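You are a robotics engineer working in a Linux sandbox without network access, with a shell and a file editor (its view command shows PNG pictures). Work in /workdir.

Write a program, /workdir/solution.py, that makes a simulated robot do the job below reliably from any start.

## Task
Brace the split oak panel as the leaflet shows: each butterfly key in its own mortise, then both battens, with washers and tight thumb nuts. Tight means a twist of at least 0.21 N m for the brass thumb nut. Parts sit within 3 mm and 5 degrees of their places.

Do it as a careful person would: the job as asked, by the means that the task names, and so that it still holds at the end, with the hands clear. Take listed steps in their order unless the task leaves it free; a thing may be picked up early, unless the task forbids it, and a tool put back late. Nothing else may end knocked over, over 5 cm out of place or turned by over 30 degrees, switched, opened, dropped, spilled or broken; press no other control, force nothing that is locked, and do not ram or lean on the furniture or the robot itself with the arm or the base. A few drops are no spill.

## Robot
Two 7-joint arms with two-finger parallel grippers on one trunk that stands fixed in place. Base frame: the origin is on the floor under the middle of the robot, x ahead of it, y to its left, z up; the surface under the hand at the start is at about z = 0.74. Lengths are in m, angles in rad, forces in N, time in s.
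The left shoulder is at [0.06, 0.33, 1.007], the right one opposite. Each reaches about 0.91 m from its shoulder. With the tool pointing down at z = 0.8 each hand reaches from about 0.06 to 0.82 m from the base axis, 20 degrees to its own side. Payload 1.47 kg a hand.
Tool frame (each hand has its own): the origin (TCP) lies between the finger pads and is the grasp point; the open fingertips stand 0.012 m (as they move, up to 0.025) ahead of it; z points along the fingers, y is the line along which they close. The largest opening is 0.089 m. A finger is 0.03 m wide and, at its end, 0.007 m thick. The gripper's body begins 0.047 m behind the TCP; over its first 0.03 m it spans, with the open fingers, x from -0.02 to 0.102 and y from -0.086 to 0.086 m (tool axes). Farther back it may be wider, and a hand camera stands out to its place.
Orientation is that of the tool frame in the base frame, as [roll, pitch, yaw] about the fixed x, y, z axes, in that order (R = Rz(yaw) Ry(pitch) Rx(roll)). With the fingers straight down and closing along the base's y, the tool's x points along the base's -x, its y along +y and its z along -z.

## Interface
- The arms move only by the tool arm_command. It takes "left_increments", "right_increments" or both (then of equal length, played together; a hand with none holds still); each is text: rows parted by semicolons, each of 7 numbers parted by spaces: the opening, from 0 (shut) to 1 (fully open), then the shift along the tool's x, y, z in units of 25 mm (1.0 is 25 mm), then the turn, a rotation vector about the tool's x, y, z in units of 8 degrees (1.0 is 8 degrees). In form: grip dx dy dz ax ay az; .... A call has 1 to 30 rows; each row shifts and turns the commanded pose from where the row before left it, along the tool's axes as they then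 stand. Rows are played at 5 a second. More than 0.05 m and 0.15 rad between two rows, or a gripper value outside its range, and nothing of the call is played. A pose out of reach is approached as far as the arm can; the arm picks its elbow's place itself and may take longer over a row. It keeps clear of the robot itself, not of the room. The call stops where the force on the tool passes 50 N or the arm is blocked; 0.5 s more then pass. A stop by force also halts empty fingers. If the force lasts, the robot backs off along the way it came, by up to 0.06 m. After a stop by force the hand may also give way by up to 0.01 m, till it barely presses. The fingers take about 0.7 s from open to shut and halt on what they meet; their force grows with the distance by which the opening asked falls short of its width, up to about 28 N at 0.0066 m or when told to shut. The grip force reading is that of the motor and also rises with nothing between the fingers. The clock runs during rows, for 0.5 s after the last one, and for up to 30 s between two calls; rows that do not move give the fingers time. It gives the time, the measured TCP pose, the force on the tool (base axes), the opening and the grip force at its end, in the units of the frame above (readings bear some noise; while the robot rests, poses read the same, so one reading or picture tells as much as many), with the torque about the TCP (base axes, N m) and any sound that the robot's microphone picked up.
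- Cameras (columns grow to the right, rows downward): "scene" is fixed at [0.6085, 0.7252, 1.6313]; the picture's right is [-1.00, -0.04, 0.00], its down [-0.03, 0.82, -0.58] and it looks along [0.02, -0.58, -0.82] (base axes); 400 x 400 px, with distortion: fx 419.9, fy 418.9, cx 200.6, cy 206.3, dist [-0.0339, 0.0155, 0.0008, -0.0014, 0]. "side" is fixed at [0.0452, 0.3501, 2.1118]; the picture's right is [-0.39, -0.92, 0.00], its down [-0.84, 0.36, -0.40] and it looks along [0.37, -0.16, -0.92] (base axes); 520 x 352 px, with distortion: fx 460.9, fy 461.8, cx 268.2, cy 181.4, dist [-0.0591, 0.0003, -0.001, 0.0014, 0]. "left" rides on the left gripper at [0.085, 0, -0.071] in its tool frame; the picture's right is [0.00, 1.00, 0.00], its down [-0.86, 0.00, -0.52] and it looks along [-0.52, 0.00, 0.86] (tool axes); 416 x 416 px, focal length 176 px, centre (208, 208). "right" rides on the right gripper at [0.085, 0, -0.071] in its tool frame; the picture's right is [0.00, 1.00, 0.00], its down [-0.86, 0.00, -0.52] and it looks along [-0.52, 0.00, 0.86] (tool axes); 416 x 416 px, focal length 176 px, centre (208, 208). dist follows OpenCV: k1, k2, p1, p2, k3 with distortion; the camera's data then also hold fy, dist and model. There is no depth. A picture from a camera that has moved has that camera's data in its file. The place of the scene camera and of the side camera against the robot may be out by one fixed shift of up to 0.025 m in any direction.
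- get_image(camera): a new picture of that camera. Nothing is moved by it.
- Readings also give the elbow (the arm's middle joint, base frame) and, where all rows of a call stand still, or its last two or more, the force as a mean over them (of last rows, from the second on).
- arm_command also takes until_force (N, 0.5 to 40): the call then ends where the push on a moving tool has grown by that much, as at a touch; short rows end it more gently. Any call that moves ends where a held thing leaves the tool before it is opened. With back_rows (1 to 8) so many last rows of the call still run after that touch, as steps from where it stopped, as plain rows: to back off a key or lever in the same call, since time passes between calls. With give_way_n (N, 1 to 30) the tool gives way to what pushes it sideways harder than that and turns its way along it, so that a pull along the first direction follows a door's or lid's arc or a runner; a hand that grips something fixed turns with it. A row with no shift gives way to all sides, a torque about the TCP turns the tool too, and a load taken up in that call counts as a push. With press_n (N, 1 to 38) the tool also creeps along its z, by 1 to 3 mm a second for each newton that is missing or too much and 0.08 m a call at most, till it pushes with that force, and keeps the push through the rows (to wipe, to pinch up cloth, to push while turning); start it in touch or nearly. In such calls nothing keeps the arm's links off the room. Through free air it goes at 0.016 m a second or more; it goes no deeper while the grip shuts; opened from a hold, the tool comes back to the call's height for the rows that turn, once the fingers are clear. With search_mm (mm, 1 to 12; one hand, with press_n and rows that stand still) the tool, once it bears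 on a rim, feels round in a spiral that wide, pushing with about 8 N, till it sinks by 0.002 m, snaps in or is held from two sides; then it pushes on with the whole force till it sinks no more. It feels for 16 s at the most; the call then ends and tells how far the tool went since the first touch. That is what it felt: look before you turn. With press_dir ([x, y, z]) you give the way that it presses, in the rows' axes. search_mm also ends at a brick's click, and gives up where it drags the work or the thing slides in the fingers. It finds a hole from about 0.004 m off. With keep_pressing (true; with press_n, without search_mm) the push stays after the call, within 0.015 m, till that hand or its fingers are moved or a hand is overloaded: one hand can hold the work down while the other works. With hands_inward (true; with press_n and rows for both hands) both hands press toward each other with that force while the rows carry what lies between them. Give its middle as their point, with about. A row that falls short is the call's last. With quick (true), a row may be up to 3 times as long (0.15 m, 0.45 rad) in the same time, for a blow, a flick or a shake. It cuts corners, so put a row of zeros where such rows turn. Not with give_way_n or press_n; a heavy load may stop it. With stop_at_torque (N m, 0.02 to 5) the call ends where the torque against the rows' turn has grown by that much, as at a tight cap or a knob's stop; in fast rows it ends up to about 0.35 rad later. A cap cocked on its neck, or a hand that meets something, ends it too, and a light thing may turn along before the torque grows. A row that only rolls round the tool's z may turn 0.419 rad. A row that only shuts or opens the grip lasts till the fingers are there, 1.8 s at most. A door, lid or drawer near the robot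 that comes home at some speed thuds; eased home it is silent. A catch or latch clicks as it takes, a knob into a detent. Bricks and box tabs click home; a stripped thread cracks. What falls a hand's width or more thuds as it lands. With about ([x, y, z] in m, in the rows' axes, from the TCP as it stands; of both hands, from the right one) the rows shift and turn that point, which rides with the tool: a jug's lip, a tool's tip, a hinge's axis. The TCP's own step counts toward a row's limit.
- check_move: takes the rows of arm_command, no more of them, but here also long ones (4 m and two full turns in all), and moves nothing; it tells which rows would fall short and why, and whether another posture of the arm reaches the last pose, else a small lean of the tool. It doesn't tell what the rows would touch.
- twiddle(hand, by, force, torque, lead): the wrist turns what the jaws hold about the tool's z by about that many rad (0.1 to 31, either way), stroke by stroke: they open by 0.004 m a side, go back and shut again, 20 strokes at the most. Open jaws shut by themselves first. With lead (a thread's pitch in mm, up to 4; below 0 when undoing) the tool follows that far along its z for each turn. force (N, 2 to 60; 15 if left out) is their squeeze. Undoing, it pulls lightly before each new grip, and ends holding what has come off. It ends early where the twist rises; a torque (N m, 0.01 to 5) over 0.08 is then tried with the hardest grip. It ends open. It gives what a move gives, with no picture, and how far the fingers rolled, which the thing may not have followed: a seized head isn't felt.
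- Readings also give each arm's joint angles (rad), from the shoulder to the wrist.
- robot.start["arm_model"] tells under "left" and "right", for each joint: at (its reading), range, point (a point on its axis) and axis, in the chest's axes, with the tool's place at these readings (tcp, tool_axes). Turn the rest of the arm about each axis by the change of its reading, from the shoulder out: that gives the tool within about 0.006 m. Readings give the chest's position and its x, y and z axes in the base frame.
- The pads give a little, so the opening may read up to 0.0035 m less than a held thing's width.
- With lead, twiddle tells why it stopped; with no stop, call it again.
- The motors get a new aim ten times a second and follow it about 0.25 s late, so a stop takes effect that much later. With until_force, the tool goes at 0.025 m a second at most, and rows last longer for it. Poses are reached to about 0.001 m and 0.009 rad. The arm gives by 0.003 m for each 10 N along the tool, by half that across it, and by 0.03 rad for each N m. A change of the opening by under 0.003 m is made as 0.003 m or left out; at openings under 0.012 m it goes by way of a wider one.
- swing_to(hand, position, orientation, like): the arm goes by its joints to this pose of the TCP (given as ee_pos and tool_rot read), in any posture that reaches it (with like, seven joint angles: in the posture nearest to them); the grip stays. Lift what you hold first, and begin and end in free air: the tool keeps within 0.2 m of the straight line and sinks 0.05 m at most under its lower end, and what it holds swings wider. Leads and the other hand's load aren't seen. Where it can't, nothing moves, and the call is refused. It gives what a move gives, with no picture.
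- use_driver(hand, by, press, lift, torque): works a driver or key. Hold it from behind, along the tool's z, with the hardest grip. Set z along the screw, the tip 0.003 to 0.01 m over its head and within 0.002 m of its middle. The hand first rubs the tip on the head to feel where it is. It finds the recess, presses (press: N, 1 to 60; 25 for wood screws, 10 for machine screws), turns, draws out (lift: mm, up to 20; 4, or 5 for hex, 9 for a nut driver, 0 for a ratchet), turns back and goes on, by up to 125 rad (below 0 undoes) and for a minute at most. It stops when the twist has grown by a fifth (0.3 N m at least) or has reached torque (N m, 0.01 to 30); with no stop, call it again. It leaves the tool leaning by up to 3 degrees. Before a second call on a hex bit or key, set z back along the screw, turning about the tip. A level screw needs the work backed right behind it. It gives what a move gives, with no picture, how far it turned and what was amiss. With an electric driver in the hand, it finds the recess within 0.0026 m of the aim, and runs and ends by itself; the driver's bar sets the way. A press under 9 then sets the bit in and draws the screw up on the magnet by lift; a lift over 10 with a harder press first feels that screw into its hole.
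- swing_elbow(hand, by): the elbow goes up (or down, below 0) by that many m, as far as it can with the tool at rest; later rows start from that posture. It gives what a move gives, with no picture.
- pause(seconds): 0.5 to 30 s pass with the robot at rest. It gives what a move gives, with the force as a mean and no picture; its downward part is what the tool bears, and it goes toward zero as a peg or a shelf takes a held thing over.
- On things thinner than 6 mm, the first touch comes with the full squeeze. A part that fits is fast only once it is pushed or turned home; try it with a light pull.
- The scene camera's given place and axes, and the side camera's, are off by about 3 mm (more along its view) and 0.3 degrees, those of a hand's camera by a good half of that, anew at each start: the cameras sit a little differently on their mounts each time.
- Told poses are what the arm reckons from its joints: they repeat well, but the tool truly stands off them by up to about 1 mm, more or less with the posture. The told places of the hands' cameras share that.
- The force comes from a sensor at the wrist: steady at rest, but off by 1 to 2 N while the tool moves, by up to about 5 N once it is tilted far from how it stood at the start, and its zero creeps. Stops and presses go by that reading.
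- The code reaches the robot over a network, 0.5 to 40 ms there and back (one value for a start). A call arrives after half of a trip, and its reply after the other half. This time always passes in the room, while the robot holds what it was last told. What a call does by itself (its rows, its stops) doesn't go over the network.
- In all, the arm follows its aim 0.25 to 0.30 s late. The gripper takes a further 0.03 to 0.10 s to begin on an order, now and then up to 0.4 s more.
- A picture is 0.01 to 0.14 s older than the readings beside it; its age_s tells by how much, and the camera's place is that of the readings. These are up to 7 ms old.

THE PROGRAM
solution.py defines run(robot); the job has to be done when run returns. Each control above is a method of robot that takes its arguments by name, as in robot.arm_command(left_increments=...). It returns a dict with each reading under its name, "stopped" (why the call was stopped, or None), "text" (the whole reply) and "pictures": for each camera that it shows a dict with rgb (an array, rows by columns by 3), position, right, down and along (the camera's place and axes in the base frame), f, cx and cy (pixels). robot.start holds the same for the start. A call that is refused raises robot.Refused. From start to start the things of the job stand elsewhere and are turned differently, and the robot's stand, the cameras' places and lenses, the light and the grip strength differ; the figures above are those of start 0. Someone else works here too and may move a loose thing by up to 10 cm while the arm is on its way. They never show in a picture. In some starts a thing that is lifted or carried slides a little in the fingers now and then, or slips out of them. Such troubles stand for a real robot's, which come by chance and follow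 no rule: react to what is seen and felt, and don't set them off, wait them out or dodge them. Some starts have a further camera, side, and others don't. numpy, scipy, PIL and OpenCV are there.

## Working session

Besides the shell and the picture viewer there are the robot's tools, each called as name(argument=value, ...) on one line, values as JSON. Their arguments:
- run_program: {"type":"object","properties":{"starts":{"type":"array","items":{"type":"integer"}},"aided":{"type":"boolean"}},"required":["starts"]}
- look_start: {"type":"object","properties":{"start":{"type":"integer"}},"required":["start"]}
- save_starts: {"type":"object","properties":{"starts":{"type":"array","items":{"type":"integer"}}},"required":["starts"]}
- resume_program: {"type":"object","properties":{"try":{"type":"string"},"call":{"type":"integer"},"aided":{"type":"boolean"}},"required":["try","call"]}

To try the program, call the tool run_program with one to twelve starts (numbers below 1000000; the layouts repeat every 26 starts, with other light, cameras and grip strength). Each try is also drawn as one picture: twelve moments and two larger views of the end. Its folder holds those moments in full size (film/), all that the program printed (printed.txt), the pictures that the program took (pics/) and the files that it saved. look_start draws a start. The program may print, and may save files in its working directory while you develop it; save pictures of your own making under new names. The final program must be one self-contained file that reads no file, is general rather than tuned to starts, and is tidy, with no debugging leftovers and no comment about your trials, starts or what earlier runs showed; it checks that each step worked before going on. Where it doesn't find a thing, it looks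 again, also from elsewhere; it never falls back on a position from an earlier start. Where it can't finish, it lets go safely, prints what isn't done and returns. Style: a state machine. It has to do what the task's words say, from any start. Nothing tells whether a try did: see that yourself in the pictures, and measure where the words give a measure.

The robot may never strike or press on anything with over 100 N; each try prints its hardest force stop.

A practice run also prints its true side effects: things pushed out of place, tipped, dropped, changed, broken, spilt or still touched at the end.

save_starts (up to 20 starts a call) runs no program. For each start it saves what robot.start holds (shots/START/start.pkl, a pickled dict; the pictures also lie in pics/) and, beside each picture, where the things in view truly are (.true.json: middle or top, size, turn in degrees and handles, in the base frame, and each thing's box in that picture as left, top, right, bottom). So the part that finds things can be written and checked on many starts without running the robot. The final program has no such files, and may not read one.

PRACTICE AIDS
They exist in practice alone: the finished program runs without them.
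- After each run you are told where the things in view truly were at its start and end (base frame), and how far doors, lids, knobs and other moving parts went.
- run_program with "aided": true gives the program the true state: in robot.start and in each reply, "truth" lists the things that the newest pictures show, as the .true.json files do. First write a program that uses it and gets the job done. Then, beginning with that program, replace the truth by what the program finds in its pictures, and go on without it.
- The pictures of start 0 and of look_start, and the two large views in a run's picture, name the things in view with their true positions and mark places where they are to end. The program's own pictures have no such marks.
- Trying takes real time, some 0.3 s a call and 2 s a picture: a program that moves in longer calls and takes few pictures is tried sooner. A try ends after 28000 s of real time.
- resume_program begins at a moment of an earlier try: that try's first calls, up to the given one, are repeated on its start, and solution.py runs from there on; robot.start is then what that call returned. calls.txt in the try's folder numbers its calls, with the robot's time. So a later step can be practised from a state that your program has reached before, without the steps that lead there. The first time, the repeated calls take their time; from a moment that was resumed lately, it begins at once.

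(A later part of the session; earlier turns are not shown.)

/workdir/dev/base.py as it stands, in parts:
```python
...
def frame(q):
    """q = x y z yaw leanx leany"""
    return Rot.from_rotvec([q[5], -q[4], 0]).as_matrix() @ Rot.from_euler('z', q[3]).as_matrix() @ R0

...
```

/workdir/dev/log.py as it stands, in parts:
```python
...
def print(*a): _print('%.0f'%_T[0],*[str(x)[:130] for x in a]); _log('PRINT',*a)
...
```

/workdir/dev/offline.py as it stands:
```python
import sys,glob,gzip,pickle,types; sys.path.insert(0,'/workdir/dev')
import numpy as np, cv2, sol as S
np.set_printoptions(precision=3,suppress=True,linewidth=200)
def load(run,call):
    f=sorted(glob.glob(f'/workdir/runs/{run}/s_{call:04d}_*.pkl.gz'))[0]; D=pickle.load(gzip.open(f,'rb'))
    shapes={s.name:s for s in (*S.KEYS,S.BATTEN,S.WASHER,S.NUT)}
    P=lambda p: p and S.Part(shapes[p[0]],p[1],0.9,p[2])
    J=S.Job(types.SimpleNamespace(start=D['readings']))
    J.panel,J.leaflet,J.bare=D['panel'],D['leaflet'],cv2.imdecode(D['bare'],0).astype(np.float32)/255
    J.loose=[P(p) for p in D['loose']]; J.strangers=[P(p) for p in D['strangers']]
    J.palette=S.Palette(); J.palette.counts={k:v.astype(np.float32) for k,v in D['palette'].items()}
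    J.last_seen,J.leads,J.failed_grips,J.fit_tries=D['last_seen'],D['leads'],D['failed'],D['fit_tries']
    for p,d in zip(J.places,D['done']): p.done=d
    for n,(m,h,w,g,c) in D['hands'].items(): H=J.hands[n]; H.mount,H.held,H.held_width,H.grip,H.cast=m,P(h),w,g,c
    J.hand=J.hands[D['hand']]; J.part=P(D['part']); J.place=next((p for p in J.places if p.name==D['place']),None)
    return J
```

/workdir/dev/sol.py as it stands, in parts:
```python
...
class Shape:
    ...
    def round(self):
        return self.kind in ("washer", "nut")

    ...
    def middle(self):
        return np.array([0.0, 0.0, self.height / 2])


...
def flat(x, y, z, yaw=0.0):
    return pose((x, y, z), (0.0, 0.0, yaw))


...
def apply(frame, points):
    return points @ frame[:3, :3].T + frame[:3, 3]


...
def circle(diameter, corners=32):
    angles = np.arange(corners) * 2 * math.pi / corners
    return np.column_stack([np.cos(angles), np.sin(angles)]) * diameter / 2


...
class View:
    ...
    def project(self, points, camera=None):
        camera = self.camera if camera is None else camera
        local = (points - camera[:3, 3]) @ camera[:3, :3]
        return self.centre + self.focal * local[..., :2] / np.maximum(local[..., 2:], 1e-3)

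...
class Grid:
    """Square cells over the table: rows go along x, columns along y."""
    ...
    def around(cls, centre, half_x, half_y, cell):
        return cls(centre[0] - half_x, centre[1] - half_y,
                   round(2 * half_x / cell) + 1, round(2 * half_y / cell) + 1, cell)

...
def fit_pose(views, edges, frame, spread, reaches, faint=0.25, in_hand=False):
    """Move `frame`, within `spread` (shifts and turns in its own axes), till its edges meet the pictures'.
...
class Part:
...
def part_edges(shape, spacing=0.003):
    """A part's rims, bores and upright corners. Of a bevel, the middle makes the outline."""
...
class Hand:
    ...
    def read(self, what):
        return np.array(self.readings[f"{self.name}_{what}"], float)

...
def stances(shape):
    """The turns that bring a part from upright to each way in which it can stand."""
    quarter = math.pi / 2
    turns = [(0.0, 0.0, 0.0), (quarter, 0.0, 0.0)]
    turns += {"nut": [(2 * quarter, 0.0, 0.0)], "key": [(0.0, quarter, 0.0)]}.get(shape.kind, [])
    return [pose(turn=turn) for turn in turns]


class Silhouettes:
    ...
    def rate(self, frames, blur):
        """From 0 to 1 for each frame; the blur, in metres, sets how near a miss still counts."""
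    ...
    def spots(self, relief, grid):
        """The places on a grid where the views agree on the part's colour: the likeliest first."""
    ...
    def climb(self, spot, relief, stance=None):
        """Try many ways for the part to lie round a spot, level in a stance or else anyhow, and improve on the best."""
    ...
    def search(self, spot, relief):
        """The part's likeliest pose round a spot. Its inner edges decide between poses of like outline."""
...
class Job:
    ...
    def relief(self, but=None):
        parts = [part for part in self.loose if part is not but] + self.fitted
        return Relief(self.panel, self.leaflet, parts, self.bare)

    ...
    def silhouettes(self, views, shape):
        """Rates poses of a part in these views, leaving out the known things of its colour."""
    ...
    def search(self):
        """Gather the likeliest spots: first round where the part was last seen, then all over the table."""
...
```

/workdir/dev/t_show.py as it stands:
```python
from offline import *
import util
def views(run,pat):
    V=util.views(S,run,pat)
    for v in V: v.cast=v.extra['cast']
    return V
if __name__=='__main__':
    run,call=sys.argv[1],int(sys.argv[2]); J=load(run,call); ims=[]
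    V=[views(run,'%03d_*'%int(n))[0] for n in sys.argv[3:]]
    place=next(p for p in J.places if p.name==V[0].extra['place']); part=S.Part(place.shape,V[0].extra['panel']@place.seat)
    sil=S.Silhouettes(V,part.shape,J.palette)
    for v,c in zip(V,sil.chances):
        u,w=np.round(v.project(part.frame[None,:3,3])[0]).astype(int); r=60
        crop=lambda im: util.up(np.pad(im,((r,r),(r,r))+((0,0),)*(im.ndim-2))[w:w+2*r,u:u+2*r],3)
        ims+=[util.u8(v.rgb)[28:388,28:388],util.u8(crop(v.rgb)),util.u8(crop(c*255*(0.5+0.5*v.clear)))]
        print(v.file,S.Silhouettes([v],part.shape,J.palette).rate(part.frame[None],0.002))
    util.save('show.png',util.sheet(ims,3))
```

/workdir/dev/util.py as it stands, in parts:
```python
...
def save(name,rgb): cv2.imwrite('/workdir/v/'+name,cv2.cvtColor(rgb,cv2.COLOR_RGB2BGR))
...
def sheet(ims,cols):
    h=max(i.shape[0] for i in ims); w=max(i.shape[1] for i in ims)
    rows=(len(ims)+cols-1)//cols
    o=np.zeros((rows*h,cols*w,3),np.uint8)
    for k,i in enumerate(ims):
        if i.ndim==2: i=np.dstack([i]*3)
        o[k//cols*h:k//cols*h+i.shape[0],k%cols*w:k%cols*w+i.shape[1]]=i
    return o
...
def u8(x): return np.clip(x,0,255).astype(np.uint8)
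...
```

View /workdir/v/show.png

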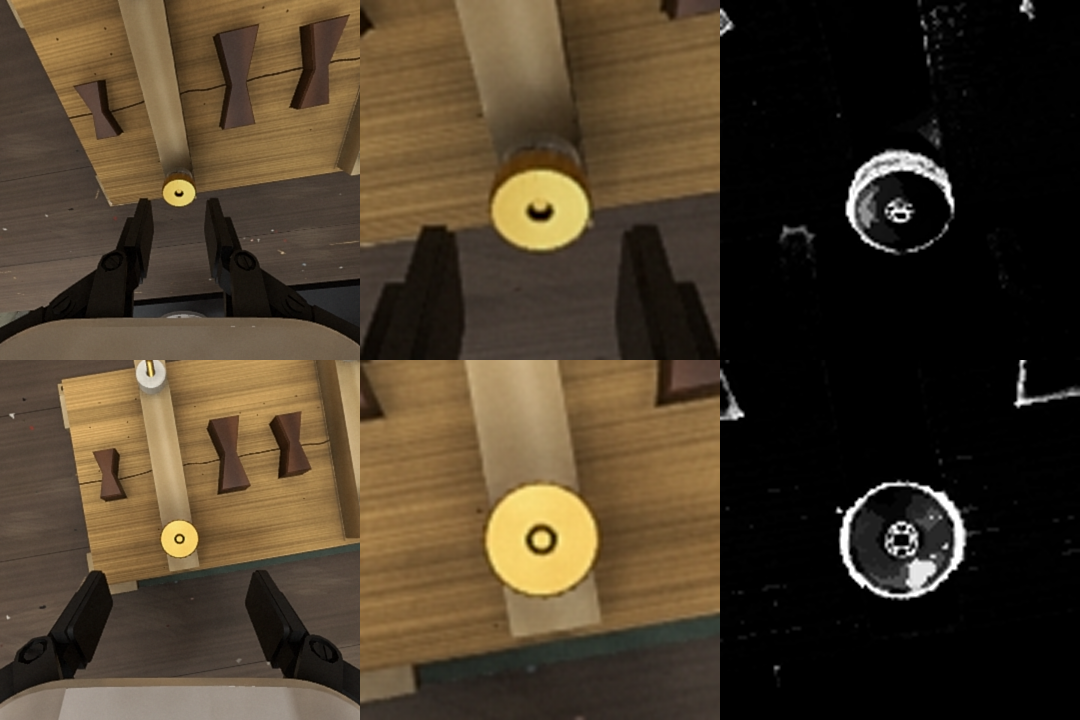

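```bash
cd /workdir; dev/lg 019_start29 88 128 250; echo; dev/lg 019_start41 290 372 230 | grep -v SWING
```

```text
  90.5 #49   shows 0.45 medium key [599.9 492.5 751. ] truth [('keym', 600, 493, 751, 137.0, 0)]
  91.4 #50   settled [ 0.3 -0.3 -0.2] [-3.6  5.  -2.9] goal [599.9 492.5 796.4]
  93.2 #51     l arm_com {'until_force': 4.0} pos [599.4 492.9 774.3] w 70.8 F [0.1 0.1 0. ] Tz 0.010 yaw 2.404 j7 -0.89  
  94.8 #52     l arm_com {} pos [599.7 493.1 774.9] w 53.1 F [ 0.5 -0.3  2.4] Tz 0.010 yaw 2.404 j7 -0.89  
  96.2 #53     l arm_com {'until_force': 12.0} pos [599.8 492.4 786.9] w 53.1 F [ 0.   0.3 -0.1] Tz 0.000 yaw 2.403 j7 -0.89  
  96.2 #53   grip medium key [599.9 492.5 751. ] tilt 0 yaw 48 sc 0.84 l w53 t0.00 r0.00 skew0.00 u0 d2.0 o18 c0.08 medium key
  96.2 #53 FIT left medium key
 101.6 #55     SWING l swing_elbow [-0.17, 0.43, 0.57, 1.93, -0.29, 0.86, -1.02] -> [0.0, 0.4, 0.38, 1.94, -0.18, 0.84, -1.1] tool moved [-0.3 -0.1 -0.4] None 1.0s
 101.6 #56   fit measure_hold [-0.1  1.2 -0.4 23.5 -0.1  0. ] match 0.81 seen 0.25
 101.6 #56   fit measure_hold [ 0.   3.4 -0.4 15.1 -0.6  0.6] match 0.89 seen 0.26
 101.6 #56   fit measure_hold [ 0.   5.   0.7  3.6 -1.1  1. ] match 0.81 seen 0.26
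 102.6 #58   fit measure_panel [ 0.1 -0.   0.6  1.2  3.1  1.3] match 0.78 seen 0.62
 106.5 #63   settled [ 0.1  0.3 -0. ] [ 0.9 -4.1  5.4] goal [564.6 141.8 812.8]
 108.1 #64     l arm_com {'until_force': 4.0} pos [565.3 141.4 804.9] w 52.7 F [-0.2  0.   0.4] Tz 0.000 yaw 1.578 j7 -1.07 STOP stopped in row 5 (left hand): the force on the tool changed by as much 
 115.6 #65     l arm_com {'press_n': 10.0, 'search_mm': 3} pos [556.5 143.3 804.1] w 52.7 F [-1.4  0.9 10.8] Tz 0.000 yaw 1.594 j7 -1.05  ['the left tool went since the first touch: [-0.0088, 0.002, -0.0009]']
 116.6 #66     l arm_com {'until_force': 4.0} pos [555.1 143.6 804.3] w 52.7 F [-0.4  0.   0.8] Tz 0.000 yaw 1.594 j7 -1.05 STOP stopped in row 2 (left hand): the force on the tool changed by as much 
 124.3 #67     l arm_com {'press_n': 10.0, 'search_mm': 3} pos [557.5 151.4 802.8] w 53.1 F [-0.9  2.5  8.3] Tz -0.060 yaw 1.596 j7 -1.06  ['the left tool went since the first touch: [0.0023, 0.0075, -0.0015]']
 125.3 #68     l arm_com {'until_force': 4.0} pos [556.8 150.9 802.7] w 52.7 F [0.1 0.5 0.8] Tz -0.010 yaw 1.596 j7 -1.06 STOP stopped in row 2 (left hand): the force on the tool changed by as much 
 126.6 #69     l arm_com {'press_n': 10.0} pos [557.1 150.4 802.6] w 52.7 F [-1.2  2.   9.2] Tz -0.010 yaw 1.594 j7 -1.06  
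 128.0 #70     l arm_com {} pos [557.  149.9 802.4] w 63.2 F [-0.1  0.2  0.1] Tz 0.000 yaw 1.595 j7 -1.06  

 293.7 #200   sight washer ('0.97', array([0., 1.]))
 296.2 #202   shows 0.69 washer [409.8 -75.2 744. ] truth [('wast', 410, -76, 744, -118.0, 0)]
 298.9 #205   settled [-0.1 -0.6  0.4] [-8.6 -0.   1.6] goal [409.8 -75.2 774.5]
 300.1 #206     r arm_com {'until_force': 4.0} pos [409.4 -74.4 766.1] w 42.0 F [-0.1 -0.1  0. ] Tz -0.010 yaw -2.620 j7 -0.28  
 301.2 #207     r arm_com {} pos [409.3 -74.5 766. ] w 0.0 F [-0.1 -0.1  0. ] Tz -0.010 yaw -2.620 j7 -0.28  
 301.2 #207   grip washer [409.8 -75.2 744. ] tilt 0 yaw 0 sc 0.93 r w24 t0.00 r0.00 skew0.00 u0 d4.3 o18 c0.05 washer on the near stud of the first batten
 301.2 #207 PRINT pick: the fingers closed to 0 mm, which is not the washer
 301.2 #207 RECOVER right 
 302.2 #208     r arm_com {} pos [409.3 -74.5 766. ] w 9.9 F [ 0.  -0.1  0.1] Tz -0.010 yaw -2.620 j7 -0.28  
 303.2 #209 CHOOSE right 
 303.2 #209 SEARCH right 
 309.2 #214   leads [[373.0, -4.0], [205.0, -274.0], [208.0, -241.0]]
 309.2 #214 SEARCH right 
 309.2 #214   leads [[373.0, -4.0], [205.0, -274.0], [208.0, -241.0]]
 309.2 #214 INSPECT right 
 327.3 #224   found washer [370.7  -3.7 744. ] tilt 0 yaw 38 sc 0.61 truth [('wast', 371, -4, 744, -113.0, 0)]
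 327.3 #224 CHOOSE right 
 327.3 #224 PICK right 
 344.4 #229   settled [ 0.4  0.4 -0.2] [-1.6 -0.   0.7] goal [370.7  -3.7 774.5]
 345.4 #230     l arm_com {'until_force': 4.0} pos [370.8  -3.3 767.7] w 42.0 F [-0.5  0.3  0.1] Tz 0.010 yaw 2.235 j7 0.23  
 346.4 #231     l arm_com {} pos [370.9  -3.1 767.5] w 24.1 F [-0.2  0.2  0.1] Tz 0.010 yaw 2.235 j7 0.23  
 347.7 #232     l arm_com {'until_force': 12.0} pos [370.7  -3.5 779.5] w 24.1 F [-0.1  0.1 -0.1] Tz 0.010 yaw 2.235 j7 0.20  
 347.7 #232   grip washer [370.7  -3.7 744. ] tilt 0 yaw 38 sc 0.61 l w24 t0.00 r0.00 skew0.00 u0 d4.3 o18 c0.05 washer on the near stud of the second batten
 347.7 #232 FIT left washer on the near stud of the second batten
 351.5 #234   fit measure_hold [ 0.1 -0.2  0.   2.2 -0.2 -0. ] match 0.65 seen 0.23
 351.5 #234   fit measure_hold [ 0.   2.6  0.2 -0.9 -0.1 -0. ] match 0.88 seen 0.24
 351.5 #234   fit measure_hold [ 0.  -1.3 -0.1 -3.7  0.  -0. ] match 0.26 seen 0.25
 352.5 #236   fit measure_panel [-1.3 -0.7  0.2  0.6 -0.5  3.9] match 0.99 seen 0.35
 353.5 #237   settled [0.1 0.3 0.1] [-3.5 -8.1  1.4] goal [498.6 209.4 841.9]
 355.1 #238     l arm_com {'until_force': 4.0} pos [498.6 209.5 835.4] w 24.1 F [-0.7  0.5  0.1] Tz 0.010 yaw 2.875 j7 0.09 STOP stopped in row 5 (left hand): the force on the tool changed by as much 
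 362.6 #239     l arm_com {'press_n': 10.0, 'search_mm': 3} pos [501.5 208.4 829.1] w 24.1 F [-0.2  0.4  0. ] Tz 0.010 yaw 2.870 j7 0.11 STOP stopped in row 4 (left hand): it sank and bears again, or is held from ['the left tool w
 363.6 #240     l arm_com {'until_force': 4.0} pos [501.7 208.4 828.7] w 24.1 F [-0.3  0.5  0.7] Tz 0.010 yaw 2.870 j7 0.11 STOP stopped in row 3 (left hand): the force on the tool changed by as much 
 368.7 #241     l arm_com {'press_n': 10.0, 'search_mm': 3} pos [504.3 207.6 819.8] w 23.2 F [-0.1  0.2  0.1] Tz 0.000 yaw 2.870 j7 0.13 STOP stopped in row 4 (left hand): it sank and bears again, or is held from ['the left tool w
 369.8 #242     l arm_com {'until_force': 4.0} pos [504.5 207.7 819.8] w 23.2 F [-0.3  0.   0.3] Tz 0.010 yaw 2.870 j7 0.13 STOP stopped in row 2 (left hand): the force on the tool changed by as much 
 371.1 #243     l arm_com {'press_n': 10.0} pos [505.1 207.4 819.2] w 23.2 F [-3.3  0.8 10.4] Tz 0.000 yaw 2.870 j7 0.13  
```

```bash
cd /workdir; dev/lg 019_start26 275 330 250 | grep -v SWING; echo; dev/lg 019_start32 285 440 200 | grep -v -E "SWING|settled|fit measure"
```

```text
 280.2 #179     l arm_com {'press_n': 10.0, 'search_mm': 3} pos [610.3 208.7 805.2] w 26.0 F [ 1.  -0.4  0.7] Tz -0.040 yaw -3.137 j7 0.14 STOP stopped in row 4 (left hand): it sank and bears again, or is held from ['the left tool went since the firs
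 281.2 #180     l arm_com {'until_force': 4.0} pos [610.3 208.8 805.2] w 26.0 F [-0.1  0.1  1.1] Tz -0.020 yaw -3.137 j7 0.14 STOP stopped in row 2 (left hand): the force on the tool changed by as much 
 289.6 #181     l arm_com {'press_n': 10.0, 'search_mm': 3} pos [613.2 209.5 804. ] w 26.0 F [ 0.7  0.4 -0.1] Tz -0.150 yaw -3.122 j7 0.15 STOP stopped in row 4 (left hand): it sank and bears again, or is held from ['the left tool went since the firs
 290.7 #182     l arm_com {'until_force': 4.0} pos [613.3 209.5 803.8] w 26.0 F [0.7 0.2 0.2] Tz -0.160 yaw -3.122 j7 0.15 STOP stopped in row 3 (left hand): the force on the tool changed by as much 
 297.9 #183     l arm_com {'press_n': 10.0, 'search_mm': 3} pos [610.3 210.  802.8] w 26.0 F [ 2.5 -0.4 -0.5] Tz 0.020 yaw -3.122 j7 0.16 STOP stopped in row 4 (left hand): it sank and bears again, or is held from ['the left tool went since the first
 299.3 #184     l arm_com {'press_n': 10.0} pos [610.6 210.  802.8] w 26.0 F [-3.5  0.6  9.4] Tz -0.110 yaw -3.122 j7 0.15  
 299.3 #184 PRINT fit: the second batten stops 3 mm short
 299.3 #184 RECOVER left 
 302.2 #185     l arm_com {'until_force': 20.0} pos [610.3 210.2 841.5] w 26.0 F [-0.1  0.1 -0.1] Tz -0.020 yaw -3.120 j7 0.17  
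 302.2 #185 FIT left second batten
 303.9 #187   fit measure_hold [  0.2   0.1  -1.4  -0.3 -37.9   0.1] match 0.83 seen 0.20
 303.9 #187   fit measure_hold [  0.7   0.2   0.6  -0.7 -30.3   1.4] match 0.76 seen 0.20
 303.9 #187   fit measure_hold [ 0.2  0.5  0.7 -1.5 -1.8  5.1] match 0.61 seen 0.20
 304.9 #189   fit measure_panel [-0.4  0.3 -0.1 -0.   0.6  6.8] match 0.96 seen 0.54
 309.0 #194   settled [ 0.  -0.1 -0. ] [ 1.  -2.3 -1.9] goal [610.8 210.4 842.4]
 312.7 #195     l arm_com {'until_force': 4.0} pos [612.4 209.7 802.8] w 26.0 F [-0.1  0.2  0.6] Tz -0.010 yaw -3.133 j7 0.14 STOP stopped in row 15 (left hand): the force on the tool changed by as muc 
 314.1 #196     l arm_com {'press_n': 10.0} pos [612.4 209.7 802.7] w 26.0 F [-6.2  1.6 11.7] Tz -0.070 yaw -3.135 j7 0.14  
 315.5 #197     l arm_com {} pos [612.4 209.7 802.8] w 36.1 F [ 0.1 -0.1  0.5] Tz -0.010 yaw -3.133 j7 0.14  
 317.4 #199     RETRY go from [611.5 209.9 832.3] to [612.7 210.  837.3] goal [612.4 209.7 837.8]
 317.4 #199 CHECK left second batten
 319.6 #202   shows 0.60 batten [613.5 210.1 779.2] truth [('batp', 614, 210, 779, -90.0, 0)]
 319.6 #202 CHOOSE left 
 319.6 #202 PICK left 
 322.3 #204   sight batten ('0.87', array([-2.,  0.]))
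 325.1 #206   shows 0.62 batten [453.1 373.6 749. ] truth [('batp', 453, 373, 749, 107.0, 0)]
 326.1 #207   settled [ 0.2 -0.3  0.1] [-3.6 -4.   0.6] goal [453.1 373.6 788.2]
 327.6 #208     l arm_com {'until_force': 4.0} pos [453.6 373.5 770.6] w 44.0 F [0.3 0.1 0.4] Tz -0.010 yaw -2.845 j7 0.13  
 328.8 #209     l arm_com {} pos [453.6 373.4 770.7] w 26.0 F [-0.5  0.3  2.4] Tz -0.010 yaw -2.845 j7 0.13  
 329.9 #210     l arm_com {'until_force': 12.0} pos [452.9 373.4 782.3] w 26.0 F [0.1 0.  0. ] Tz -0.020 yaw -2.845 j7 0.14  
 329.9 #210   grip batten [453.1 373.6 749. ] tilt 0 yaw 17 sc 0.91 l w26 t0.00 r0.00 skew0.00 u0 d6.0 o18 c0.07 first batten
 329.9 #210 FIT left first batten

 285.9 #190   shows 0.65 batten [565.2 309.8 780.6] truth [('batp', 565, 310, 779, 90.0, 0)]
 285.9 #190 CHOOSE left 
 285.9 #190 PICK left 
 288.8 #192   sight batten ('0.80', array([2., 2.]))
 292.9 #195   shows 0.61 batten [575.5  19.6 749. ] truth [('batp', 574, 20, 749, -92.0, 0)]
 295.6 #197     l arm_com {'until_force': 4.0} pos [598.4  18.3 771. ] w 36.4 F [-0.8  0.   0.3] Tz -0.010 yaw 3.107 j7 0.57  
 296.6 #198     l arm_com {} pos [599.3  18.3 772.1] w 26.0 F [-1.2  0.   0.9] Tz -0.010 yaw 3.107 j7 0.57  
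 297.7 #199     l arm_com {'until_force': 12.0} pos [598.7  18.8 783.7] w 26.0 F [-0.7 -0.2 -0.5] Tz -0.020 yaw 3.107 j7 0.57  
 297.7 #199   grip batten [575.5  19.6 749. ] tilt 0 yaw 178 sc 0.80 l w26 t-0.14 r0.00 skew0.00 u-0 d3.9 o11 c1.27 first batten
 297.7 #199 FIT left first batten
 299.0 #200     l arm_com {} pos [595.9  44.6 857.3] w 0.0 F [-0.8 -0.1  0. ] Tz -0.020 yaw 3.115 j7 0.54 STOP stopped in row 4 (left hand): the held thing left the tool; the comman 
 299.0 #200   MISS left at [595.9  44.6 857.3] goal [589.1 139.8 876.7] miss 0.097 0.03 span 0.535 turn 0.34 [0.24, 0.7, 0.32, 1.38, -0.15, 1.22, 0.54] | stopped in row 4 (left hand): the held thing l
 299.0 #200 PRINT fit: the batten slipped from the left hand
 299.0 #200 RECOVER left 
 300.0 #201     l arm_com {} pos [596.1  44.8 857.5] w 9.9 F [-0.7 -0.3  0. ] Tz -0.020 yaw 3.115 j7 0.54  
 301.1 #202 CHOOSE left 
 301.1 #202 SEARCH left 
 306.1 #206   leads [[601.0, 23.0], [667.0, 254.0], [502.0, -205.0]]
 306.1 #206 SEARCH left 
 306.1 #206   leads [[601.0, 23.0], [667.0, 254.0], [502.0, -205.0]]
 306.1 #206 INSPECT left 
 326.0 #218   found batten [576.9  19.1 755.7] tilt 24 yaw 178 sc 0.31 truth [('batp', 577, 21, 749, -92.0, 0)]
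 326.0 #218 CHOOSE left 
 326.0 #218 DRAG left 
 339.0 #220     l arm_com {'until_force': 3.0} pos [576.7  19.5 785.1] w 0.0 F [-0.1 -0.4  0. ] Tz -0.010 yaw 2.619 j7 0.04  
 339.0 #220 PRINT drag: the fingertips did not meet the batten
 339.0 #220 RECOVER left 
 339.9 #221     l arm_com {} pos [576.7  19.5 785.1] w 9.9 F [-0.4 -0.2 -0.1] Tz -0.020 yaw 2.619 j7 0.04  
 340.9 #222 CHOOSE left 
 340.9 #222 SEARCH left 
 345.4 #226   leads [[606.0, 24.0], [681.0, 270.0], [531.0, -231.0]]
 345.4 #226 SEARCH left 
 345.4 #226   leads [[606.0, 24.0], [681.0, 270.0], [531.0, -231.0]]
 345.4 #226 INSPECT left 
 365.1 #238   found batten [577.3  19.2 756.3] tilt 28 yaw 179 sc 0.23 truth [('batp', 577, 21, 749, -92.0, 0)]
 365.1 #238 SEARCH left 
 365.1 #238   leads [[681.0, 270.0], [531.0, -231.0]]
 365.1 #238 INSPECT left 
 388.0 #250 SEARCH left 
 388.0 #250   leads [[531.0, -231.0]]
 388.0 #250 INSPECT left 
 416.6 #264   found batten [ 506.  -299.7  759.2] tilt 90 yaw -0 sc 0.12 truth [('batp', 577, 21, 749, -92.0, 0)]
 416.6 #264 SEARCH right 
```

```bash
cd /workdir; cat > dev/t_slide2.py <<'E'
import glob,re,sys,numpy as np
np.set_printoptions(precision=1,suppress=True,linewidth=220)
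rows=[]
D={'key':(21,9),'batten':(30,38),'washer':(48,20),'nut':(62,6)}
for f in sorted(sum([glob.glob(f'/workdir/runs/{r}*/log.txt') for r in sys.argv[1:]],[])):
    L=open(f).read().split('\n'); zp=None
    for i,l in enumerate(L):
        if "'until_force': 12.0" in l: zp=float(re.search(r'pos \[\s*\S+\s+\S+\s+(\S+?)\s*\]',L[i-1]).group(1)) if 'pos [' in L[i-1] else None
        m=re.search(r'FIT (left|right) (.*)',l)
        if m and zp:
            kind=next(k for k in('washer','nut','key','batten') if k in m.group(2)); fits=[]; zs=[]; ns=0; pz=None; res=''
            for l2 in L[i+1:]:
                if re.search(r'#\d+ (CHECK|THREAD|RECOVER|SET_DOWN)',l2): res=l2.split()[2]; break
                a=re.search(r'fit measure_hold \[(.*?)\] match (\S+)',l2)
                if a: v=np.array(a.group(1).split(),float); fits.append((np.hypot(*v[:2]),float(a.group(2)),v[2]))
                a=re.search(r"until_force': 4.0\} pos \[\s*\S+\s+\S+\s+(\S+?)\s*\]",l2)
                if a: zs.append(float(a.group(1))-zp-D[kind][0])
                ns+='search_mm' in l2
            if len(fits)==3 and zs: rows.append((f.split('/')[-2],l.split()[0],kind,np.array(fits),zs,ns,res))
            zp=None
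print(len(rows))
def truth(kind,zs):
    e=D[kind][1]
    return zs[0]-e if abs(zs[0]-e-1)<(3 if kind=='nut' else 4.5) else zs[-1]
for k in D:
    s=np.array([truth(r[2],r[4]) for r in rows if r[2]==k]); n=np.array([r[5] for r in rows if r[2]==k])
    print(k,len(s),'slide pct',np.percentile(s,[0,5,25,50,75,95,100]),'searches',np.bincount(n))
for r in rows:
    F=r[3]; old=np.argmax(F[:,1]-0.08*np.array([0,1,1])); new=np.argmax(F[:,1]-0.08*np.array([0,1,1])-0.15*(F[:,0]/2)**2); t=truth(r[2],r[4])
    if old or new or t>2 or r[5]>1: print(r[0][:3],r[0][9:],r[1],r[2],'shift',F[:,0],'m',(F[:,1]*100).round().astype(int),'old',old*3,'new',new*3,'true %.1f'%t,np.array(r[4]),r[5],r[6][:3])
E
python3 dev/t_slide2.py 016 017 018 019
```

```text
225
key 65 slide pct [-30.1 -29.8  -1.2   0.    0.3   0.7   3.1] searches [38 26  1]
batten 32 slide pct [-0.9 -0.2 -0.1  0.1  0.2  2.8 10.7] searches [29  1  0  2]
washer 65 slide pct [-1.3 -1.1 -0.2 -0.1  0.1  0.3  1.3] searches [46 18  1]
nut 63 slide pct [-42.8  -1.8  -1.   -0.5  -0.2   0.1   0.2] searches [24 39]
017 1 184.3 key shift [0.2 0.8 2.8] m [88 89 76] old 0 new 0 true 2.3 [2.3] 0 CHE
017 1 532.9 washer shift [1.5 0.4 2.3] m [71 76 55] old 0 new 3 true 0.0 [0.] 0 CHE
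017 9 627.4 washer shift [0.1 2.3 0.5] m [70 90 41] old 3 new 0 true 0.1 [20.1 -0.1] 1 CHE
017 9 669.9 washer shift [0.4 2.5 1.3] m [61 86 33] old 3 new 0 true -0.1 [19.9 -0.2] 1 CHE
017 9 1165.1 nut shift [0.2 2.8 1.6] m [57 71 36] old 3 new 0 true 0.0 [ 6.  -1.3] 1 THR
018 2 1095.7 nut shift [0.3 2.1 0.2] m [68 80 24] old 3 new 0 true -0.3 [ 5.7 -0.4] 1 THR
019 26 125.0 key shift [0.1 3.4 5.1] m [58 90 80] old 3 new 0 true 0.1 [9.1 0.3] 1 CHE
019 26 264.0 batten shift [1.  1.3 1.7] m [85 88 47] old 0 new 0 true 3.3 [5.3 4.7 3.3] 3 REC
019 29 96.2 key shift [1.2 3.4 5. ] m [81 89 81] old 0 new 0 true 0.0 [9.  8.4 6.8] 2 CHE
019 29 175.0 key shift [0.6 2.9 5.1] m [69 88 81] old 3 new 0 true -29.8 [-21.3 -29.8] 1 CHE
019 31 301.8 washer shift [0.4 2.8 0.2] m [67 76 47] old 3 new 0 true 0.2 [20.2 -0.1] 1 CHE
019 33 197.4 key shift [2.  0.3 2. ] m [78 96 88] old 3 new 3 true 3.1 [3.1] 0 CHE
019 36 264.2 batten shift [0.5 0.7 1.1] m [86 88 48] old 0 new 0 true 2.4 [2.4] 0 CHE
019 36 328.5 washer shift [0.2 2.4 0.9] m [63 79 21] old 3 new 0 true 0.0 [20.  -0.2] 1 CHE
019 36 365.5 washer shift [0.6 1.8 1.8] m [68 82 33] old 3 new 0 true 0.1 [20.1 -0.3] 1 CHE
019 37 291.5 key shift [0.3 3.5 5.5] m [ 71 100  95] old 3 new 0 true -0.2 [ 8.8 -0.7] 1 CHE
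019 37 420.5 washer shift [1.1 1.2 0.2] m [69 77 12] old 3 new 0 true 0.1 [0.1] 0 CHE
019 39 292.8 batten shift [0.4 0.2 0.4] m [89 62 41] old 0 new 0 true 10.7 [17.8 11.5 10.7] 3 CHE
019 40 954.3 nut shift [2.2 1.  0.5] m [57 22 49] old 0 new 6 true -0.2 [ 5.8 -0.4] 1 THR
019 41 198.9 key shift [0.4 2.1 4. ] m [56 69 54] old 3 new 0 true 0.3 [ 9.3 -0.2] 1 CHE
019 41 347.7 washer shift [0.2 2.6 1.3] m [65 88 26] old 3 new 0 true -0.1 [19.9 13.2  4.3] 2 CHE
```

```bash
cd /workdir; dev/lg 019_start39 285 335 190 | grep -v -E "SWING" | cut -c1-190 | head -24; dev/lg 019_start32 440 600 200 | grep -E "found|leads|grip|PRINT"; ls runs/019_start32 | grep -E "inspect" | head -10 | tr '\n' ' '
```

```text
 286.0 #169   shows 0.65 batten [450.1 473.1 749. ] truth [('batp', 449, 472, 749, -94.0, 0)]
 288.4 #172   settled [ 0.5  0.  -0. ] [-0.6 -7.  -0.1] goal [450.1 473.1 788.2]
 290.0 #173     l arm_com {'until_force': 4.0} pos [449.5 473.3 770.5] w 44.4 F [0.3 0.7 0.1] Tz 0.010 yaw 3.075 j7 -0.24  
 291.6 #174     l arm_com {} pos [449.3 473.4 770.6] w 26.0 F [ 0.2  0.4 -0.4] Tz 0.020 yaw 3.078 j7 -0.25  
 292.8 #175     l arm_com {'until_force': 12.0} pos [448.7 473.  782.3] w 26.0 F [ 0.1  0.4 -1.1] Tz -0.010 yaw 3.078 j7 -0.28  
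 292.8 #175   grip batten [450.1 473.1 749. ] tilt 0 yaw 176 sc 0.88 l w26 t0.00 r0.00 skew0.00 u0 d6.0 o18 c0.05 second batten
 292.8 #175 FIT left second batten
 296.0 #177   fit measure_hold [ 0.4  0.1  1.3 -0.2  6.  -0.4] match 0.89 seen 0.19
 296.0 #177   fit measure_hold [-0.1 -0.2  1.7  0.5 26.7 -3.3] match 0.62 seen 0.20
 296.0 #177   fit measure_hold [-0.3 -0.2  0.9  0.7 26.4 -0.4] match 0.41 seen 0.20
 297.1 #179   fit measure_panel [ 0.5 -0.4 -0.1 -0.9  0.5  1.8] match 0.95 seen 0.52
 298.0 #180   settled [-0.   0.1 -0. ] [-0.4  0.  -3.6] goal [563.1 309.4 840.5]
 300.5 #181     l arm_com {'until_force': 4.0} pos [563.8 310.2 818.4] w 26.0 F [ 0.5 -1.1 -0.1] Tz -0.090 yaw 3.142 j7 0.28 STOP stopped in row 10 (left hand): the force on the tool changed
 303.4 #182     l arm_com {'press_n': 10.0, 'search_mm': 3} pos [562.6 309.1 812.1] w 26.0 F [ 1.2  0.3 -1.4] Tz -0.020 yaw -3.126 j7 0.32 STOP stopped in row 4 (left hand): it sank and bear
 304.4 #183     l arm_com {'until_force': 4.0} pos [562.6 309.1 812.1] w 26.0 F [ 1.1  0.2 -0.7] Tz 0.010 yaw -3.126 j7 0.32 STOP stopped in row 2 (left hand): the force on the tool changed 
 311.4 #184     l arm_com {'press_n': 10.0, 'search_mm': 3} pos [562.2 309.  811.3] w 26.0 F [ 0.9 -0.1  0.5] Tz -0.030 yaw -3.129 j7 0.32 STOP stopped in row 4 (left hand): it sank and bear
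 312.4 #185     l arm_com {'until_force': 4.0} pos [562.2 309.  811.3] w 26.0 F [-0.7  0.5  1.4] Tz -0.020 yaw -3.129 j7 0.32 STOP stopped in row 2 (left hand): the force on the tool changed
 325.0 #186     l arm_com {'press_n': 10.0, 'search_mm': 3} pos [560.8 309.  797.2] w 26.0 F [0.7 0.  0.6] Tz -0.030 yaw 3.139 j7 0.32 STOP stopped in row 4 (left hand): it sank and bears ag
 326.4 #187     l arm_com {'press_n': 10.0} pos [561.2 309.  797.1] w 26.0 F [-4.   0.8  8.5] Tz 0.050 yaw 3.139 j7 0.32  
 328.1 #188     l arm_com {} pos [561.1 308.9 797.1] w 36.0 F [ 0.2  0.1 -0.2] Tz 0.010 yaw 3.139 j7 0.32  
 329.1 #189 CHECK left second batten
 331.3 #192   shows 0.66 batten [563.4 309.4 779.3] truth [('batp', 564, 309, 779, -90.0, 0)]
 331.3 #192 CHOOSE left 
 331.3 #192 PICK left 
 451.1 #286   leads [[592.0, 26.0], [457.0, -325.0], [694.0, 806.0]]
 451.1 #286   leads [[592.0, 26.0], [457.0, -325.0], [694.0, 806.0]]
 473.6 #299   found batten [577.   19.3 753.4] tilt 17 yaw 178 sc 0.34 truth [('batp', 577, 21, 749, -92.0, 0)]
 486.7 #304   grip batten [577.   19.3 753.4] tilt 17 yaw 178 sc 0.34 l w26 t0.00 r-0.05 skew0.24 u-0 d5.1 o11 c3.50 STAGE
 498.3 #309   leads [[318.0, 619.0]]
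 518.4 #321   found batten [318.1 619.1 749. ] tilt 0 yaw -150 sc 0.50 truth [('batp', 317, 619, 749, -60.0, 0)]
 518.4 #321   found batten [318.1 619.1 749. ] tilt 0 yaw 30 sc 0.50 truth [('batp', 317, 619, 749, -60.0, 0)]
 530.4 #326   grip batten [318.1 619.1 749. ] tilt 0 yaw -150 sc 0.50 l w26 t-0.00 r-0.00 skew0.00 u0 d6.0 o18 c0.03 first batten
 565.1 #352   grip washer [605.5 450.6 744. ] tilt 0 yaw 0 sc 0.94 l w24 t0.00 r0.00 skew0.00 u-0 d4.3 o18 c0.07 washer on the far stud of the second batten
 596.9 #379   grip washer [734.5 168.6 744. ] tilt 0 yaw 0 sc 0.95 l w24 t0.00 r0.00 skew0.00 u0 d4.3 o18 c0.20 washer on the near stud of the second batten
v_053_l_inspectD.pkl v_054_l_inspectD.pkl v_055_l_inspectD.pkl v_056_l_inspectD.pkl v_057_l_inspectD.pkl v_060_l_inspectD.pkl v_061_l_inspectD.pkl v_062_l_inspectD.pkl v_063_l_inspectD.pkl v_064_l_inspectD.pkl 
```

```bash
cd /workdir; cat > dev/t_insp.py <<'E'
from t_show import *
def draw(V,parts,J,shape,name='show.png',r=110):
    sil=J.silhouettes(V,shape); ims=[[],[]]
    for v,c in zip(sil.views,sil.chances):
        u,w=np.clip(np.round(v.project(S.apply(parts[0].frame,shape.middle[None]))[0]).astype(int),0,415); k=320/(2*r)
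        crop=lambda im: cv2.resize(np.pad(im,((r,r),(r,r))+((0,0),)*(im.ndim-2))[w:w+2*r,u:u+2*r],(320,320),interpolation=cv2.INTER_CUBIC)
        a=util.u8(crop(v.rgb)); b=np.dstack([util.u8(crop(c*255*(0.4+0.6*v.clear)))]*3)
        for p,col in zip(parts,((0,255,0),(255,0,0))):
            for q in (v.project(S.apply(p.frame,S.part_edges(p.shape).points))-[u-r,w-r]+.5)*k: cv2.circle(b,tuple(np.round(q).astype(int).tolist()),0,col,-1)
        ims[0].append(a); ims[1].append(b)
    util.save(name,util.sheet(ims[0]+ims[1],len(V)))
def pd(p): return '%s %s tilt %.0f sc %.2f'%(p.shape.name,(S.apply(p.frame,p.shape.middle)*1000).round(1),np.degrees(p.tilt),p.score)
E
python3 - <<'E'
import sys; sys.path.insert(0,'/workdir/dev')
from t_insp import *
J=load('019_start32',202); V=views('019_start32','*inspectD')[:5]; print([v.file for v in V])
sil=J.silhouettes(V,S.BATTEN); relief=J.relief()
T=S.Part(S.BATTEN,S.flat(.577,.021,.74,np.radians(-2)))
print('truth rate',sil.rate(T.frame[None],.0012),sil.rate(T.frame[None],.004))
for near in sil.spots(relief,S.Grid.around((.601,.023),.0725,.0725,.002))[:2]:
    print(near)
    for st in S.stances(S.BATTEN)+[None]:
        g=sil.climb(near,relief,st); f=S.fit_pose(sil.views,S.part_edges(S.BATTEN),g.frame,(.002,.002,.002,.002,.002,.1),(4,3,2)); print(pd(g),f.match)
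    p=sil.search(near,relief); print('->',pd(p))
print(S.fit_pose(sil.views,S.part_edges(S.BATTEN),T.frame,(.002,.002,.002,.002,.002,.1),(4,3,2)))
draw(V,[T,p],J,S.BATTEN,r=160)
E
```

```text
['v_053_l_inspectD.pkl', 'v_054_l_inspectD.pkl', 'v_055_l_inspectD.pkl', 'v_056_l_inspectD.pkl', 'v_057_l_inspectD.pkl']
truth rate [0.416] [0.728]
[0.672 0.033]
batten [574.6  18.5 748.6] tilt 0 sc 0.46 0.7844559585492228
batten [577.   15.4 753. ] tilt 90 sc 0.42 0.6443701226309922
batten [577.8  19.8 755.8] tilt 37 sc 0.71 0.3005927180355631
-> batten [577.   19.7 756.4] tilt 30 sc 0.22
Fit(frame=array([[ 1.   ,  0.028, -0.001,  0.577],
       [-0.028,  1.   , -0.001,  0.021],
       [ 0.001,  0.001,  1.   ,  0.742],
       [ 0.   ,  0.   ,  0.   ,  1.   ]]), match=np.float64(0.6642487046632124), seen=0.2978395061728395)
```

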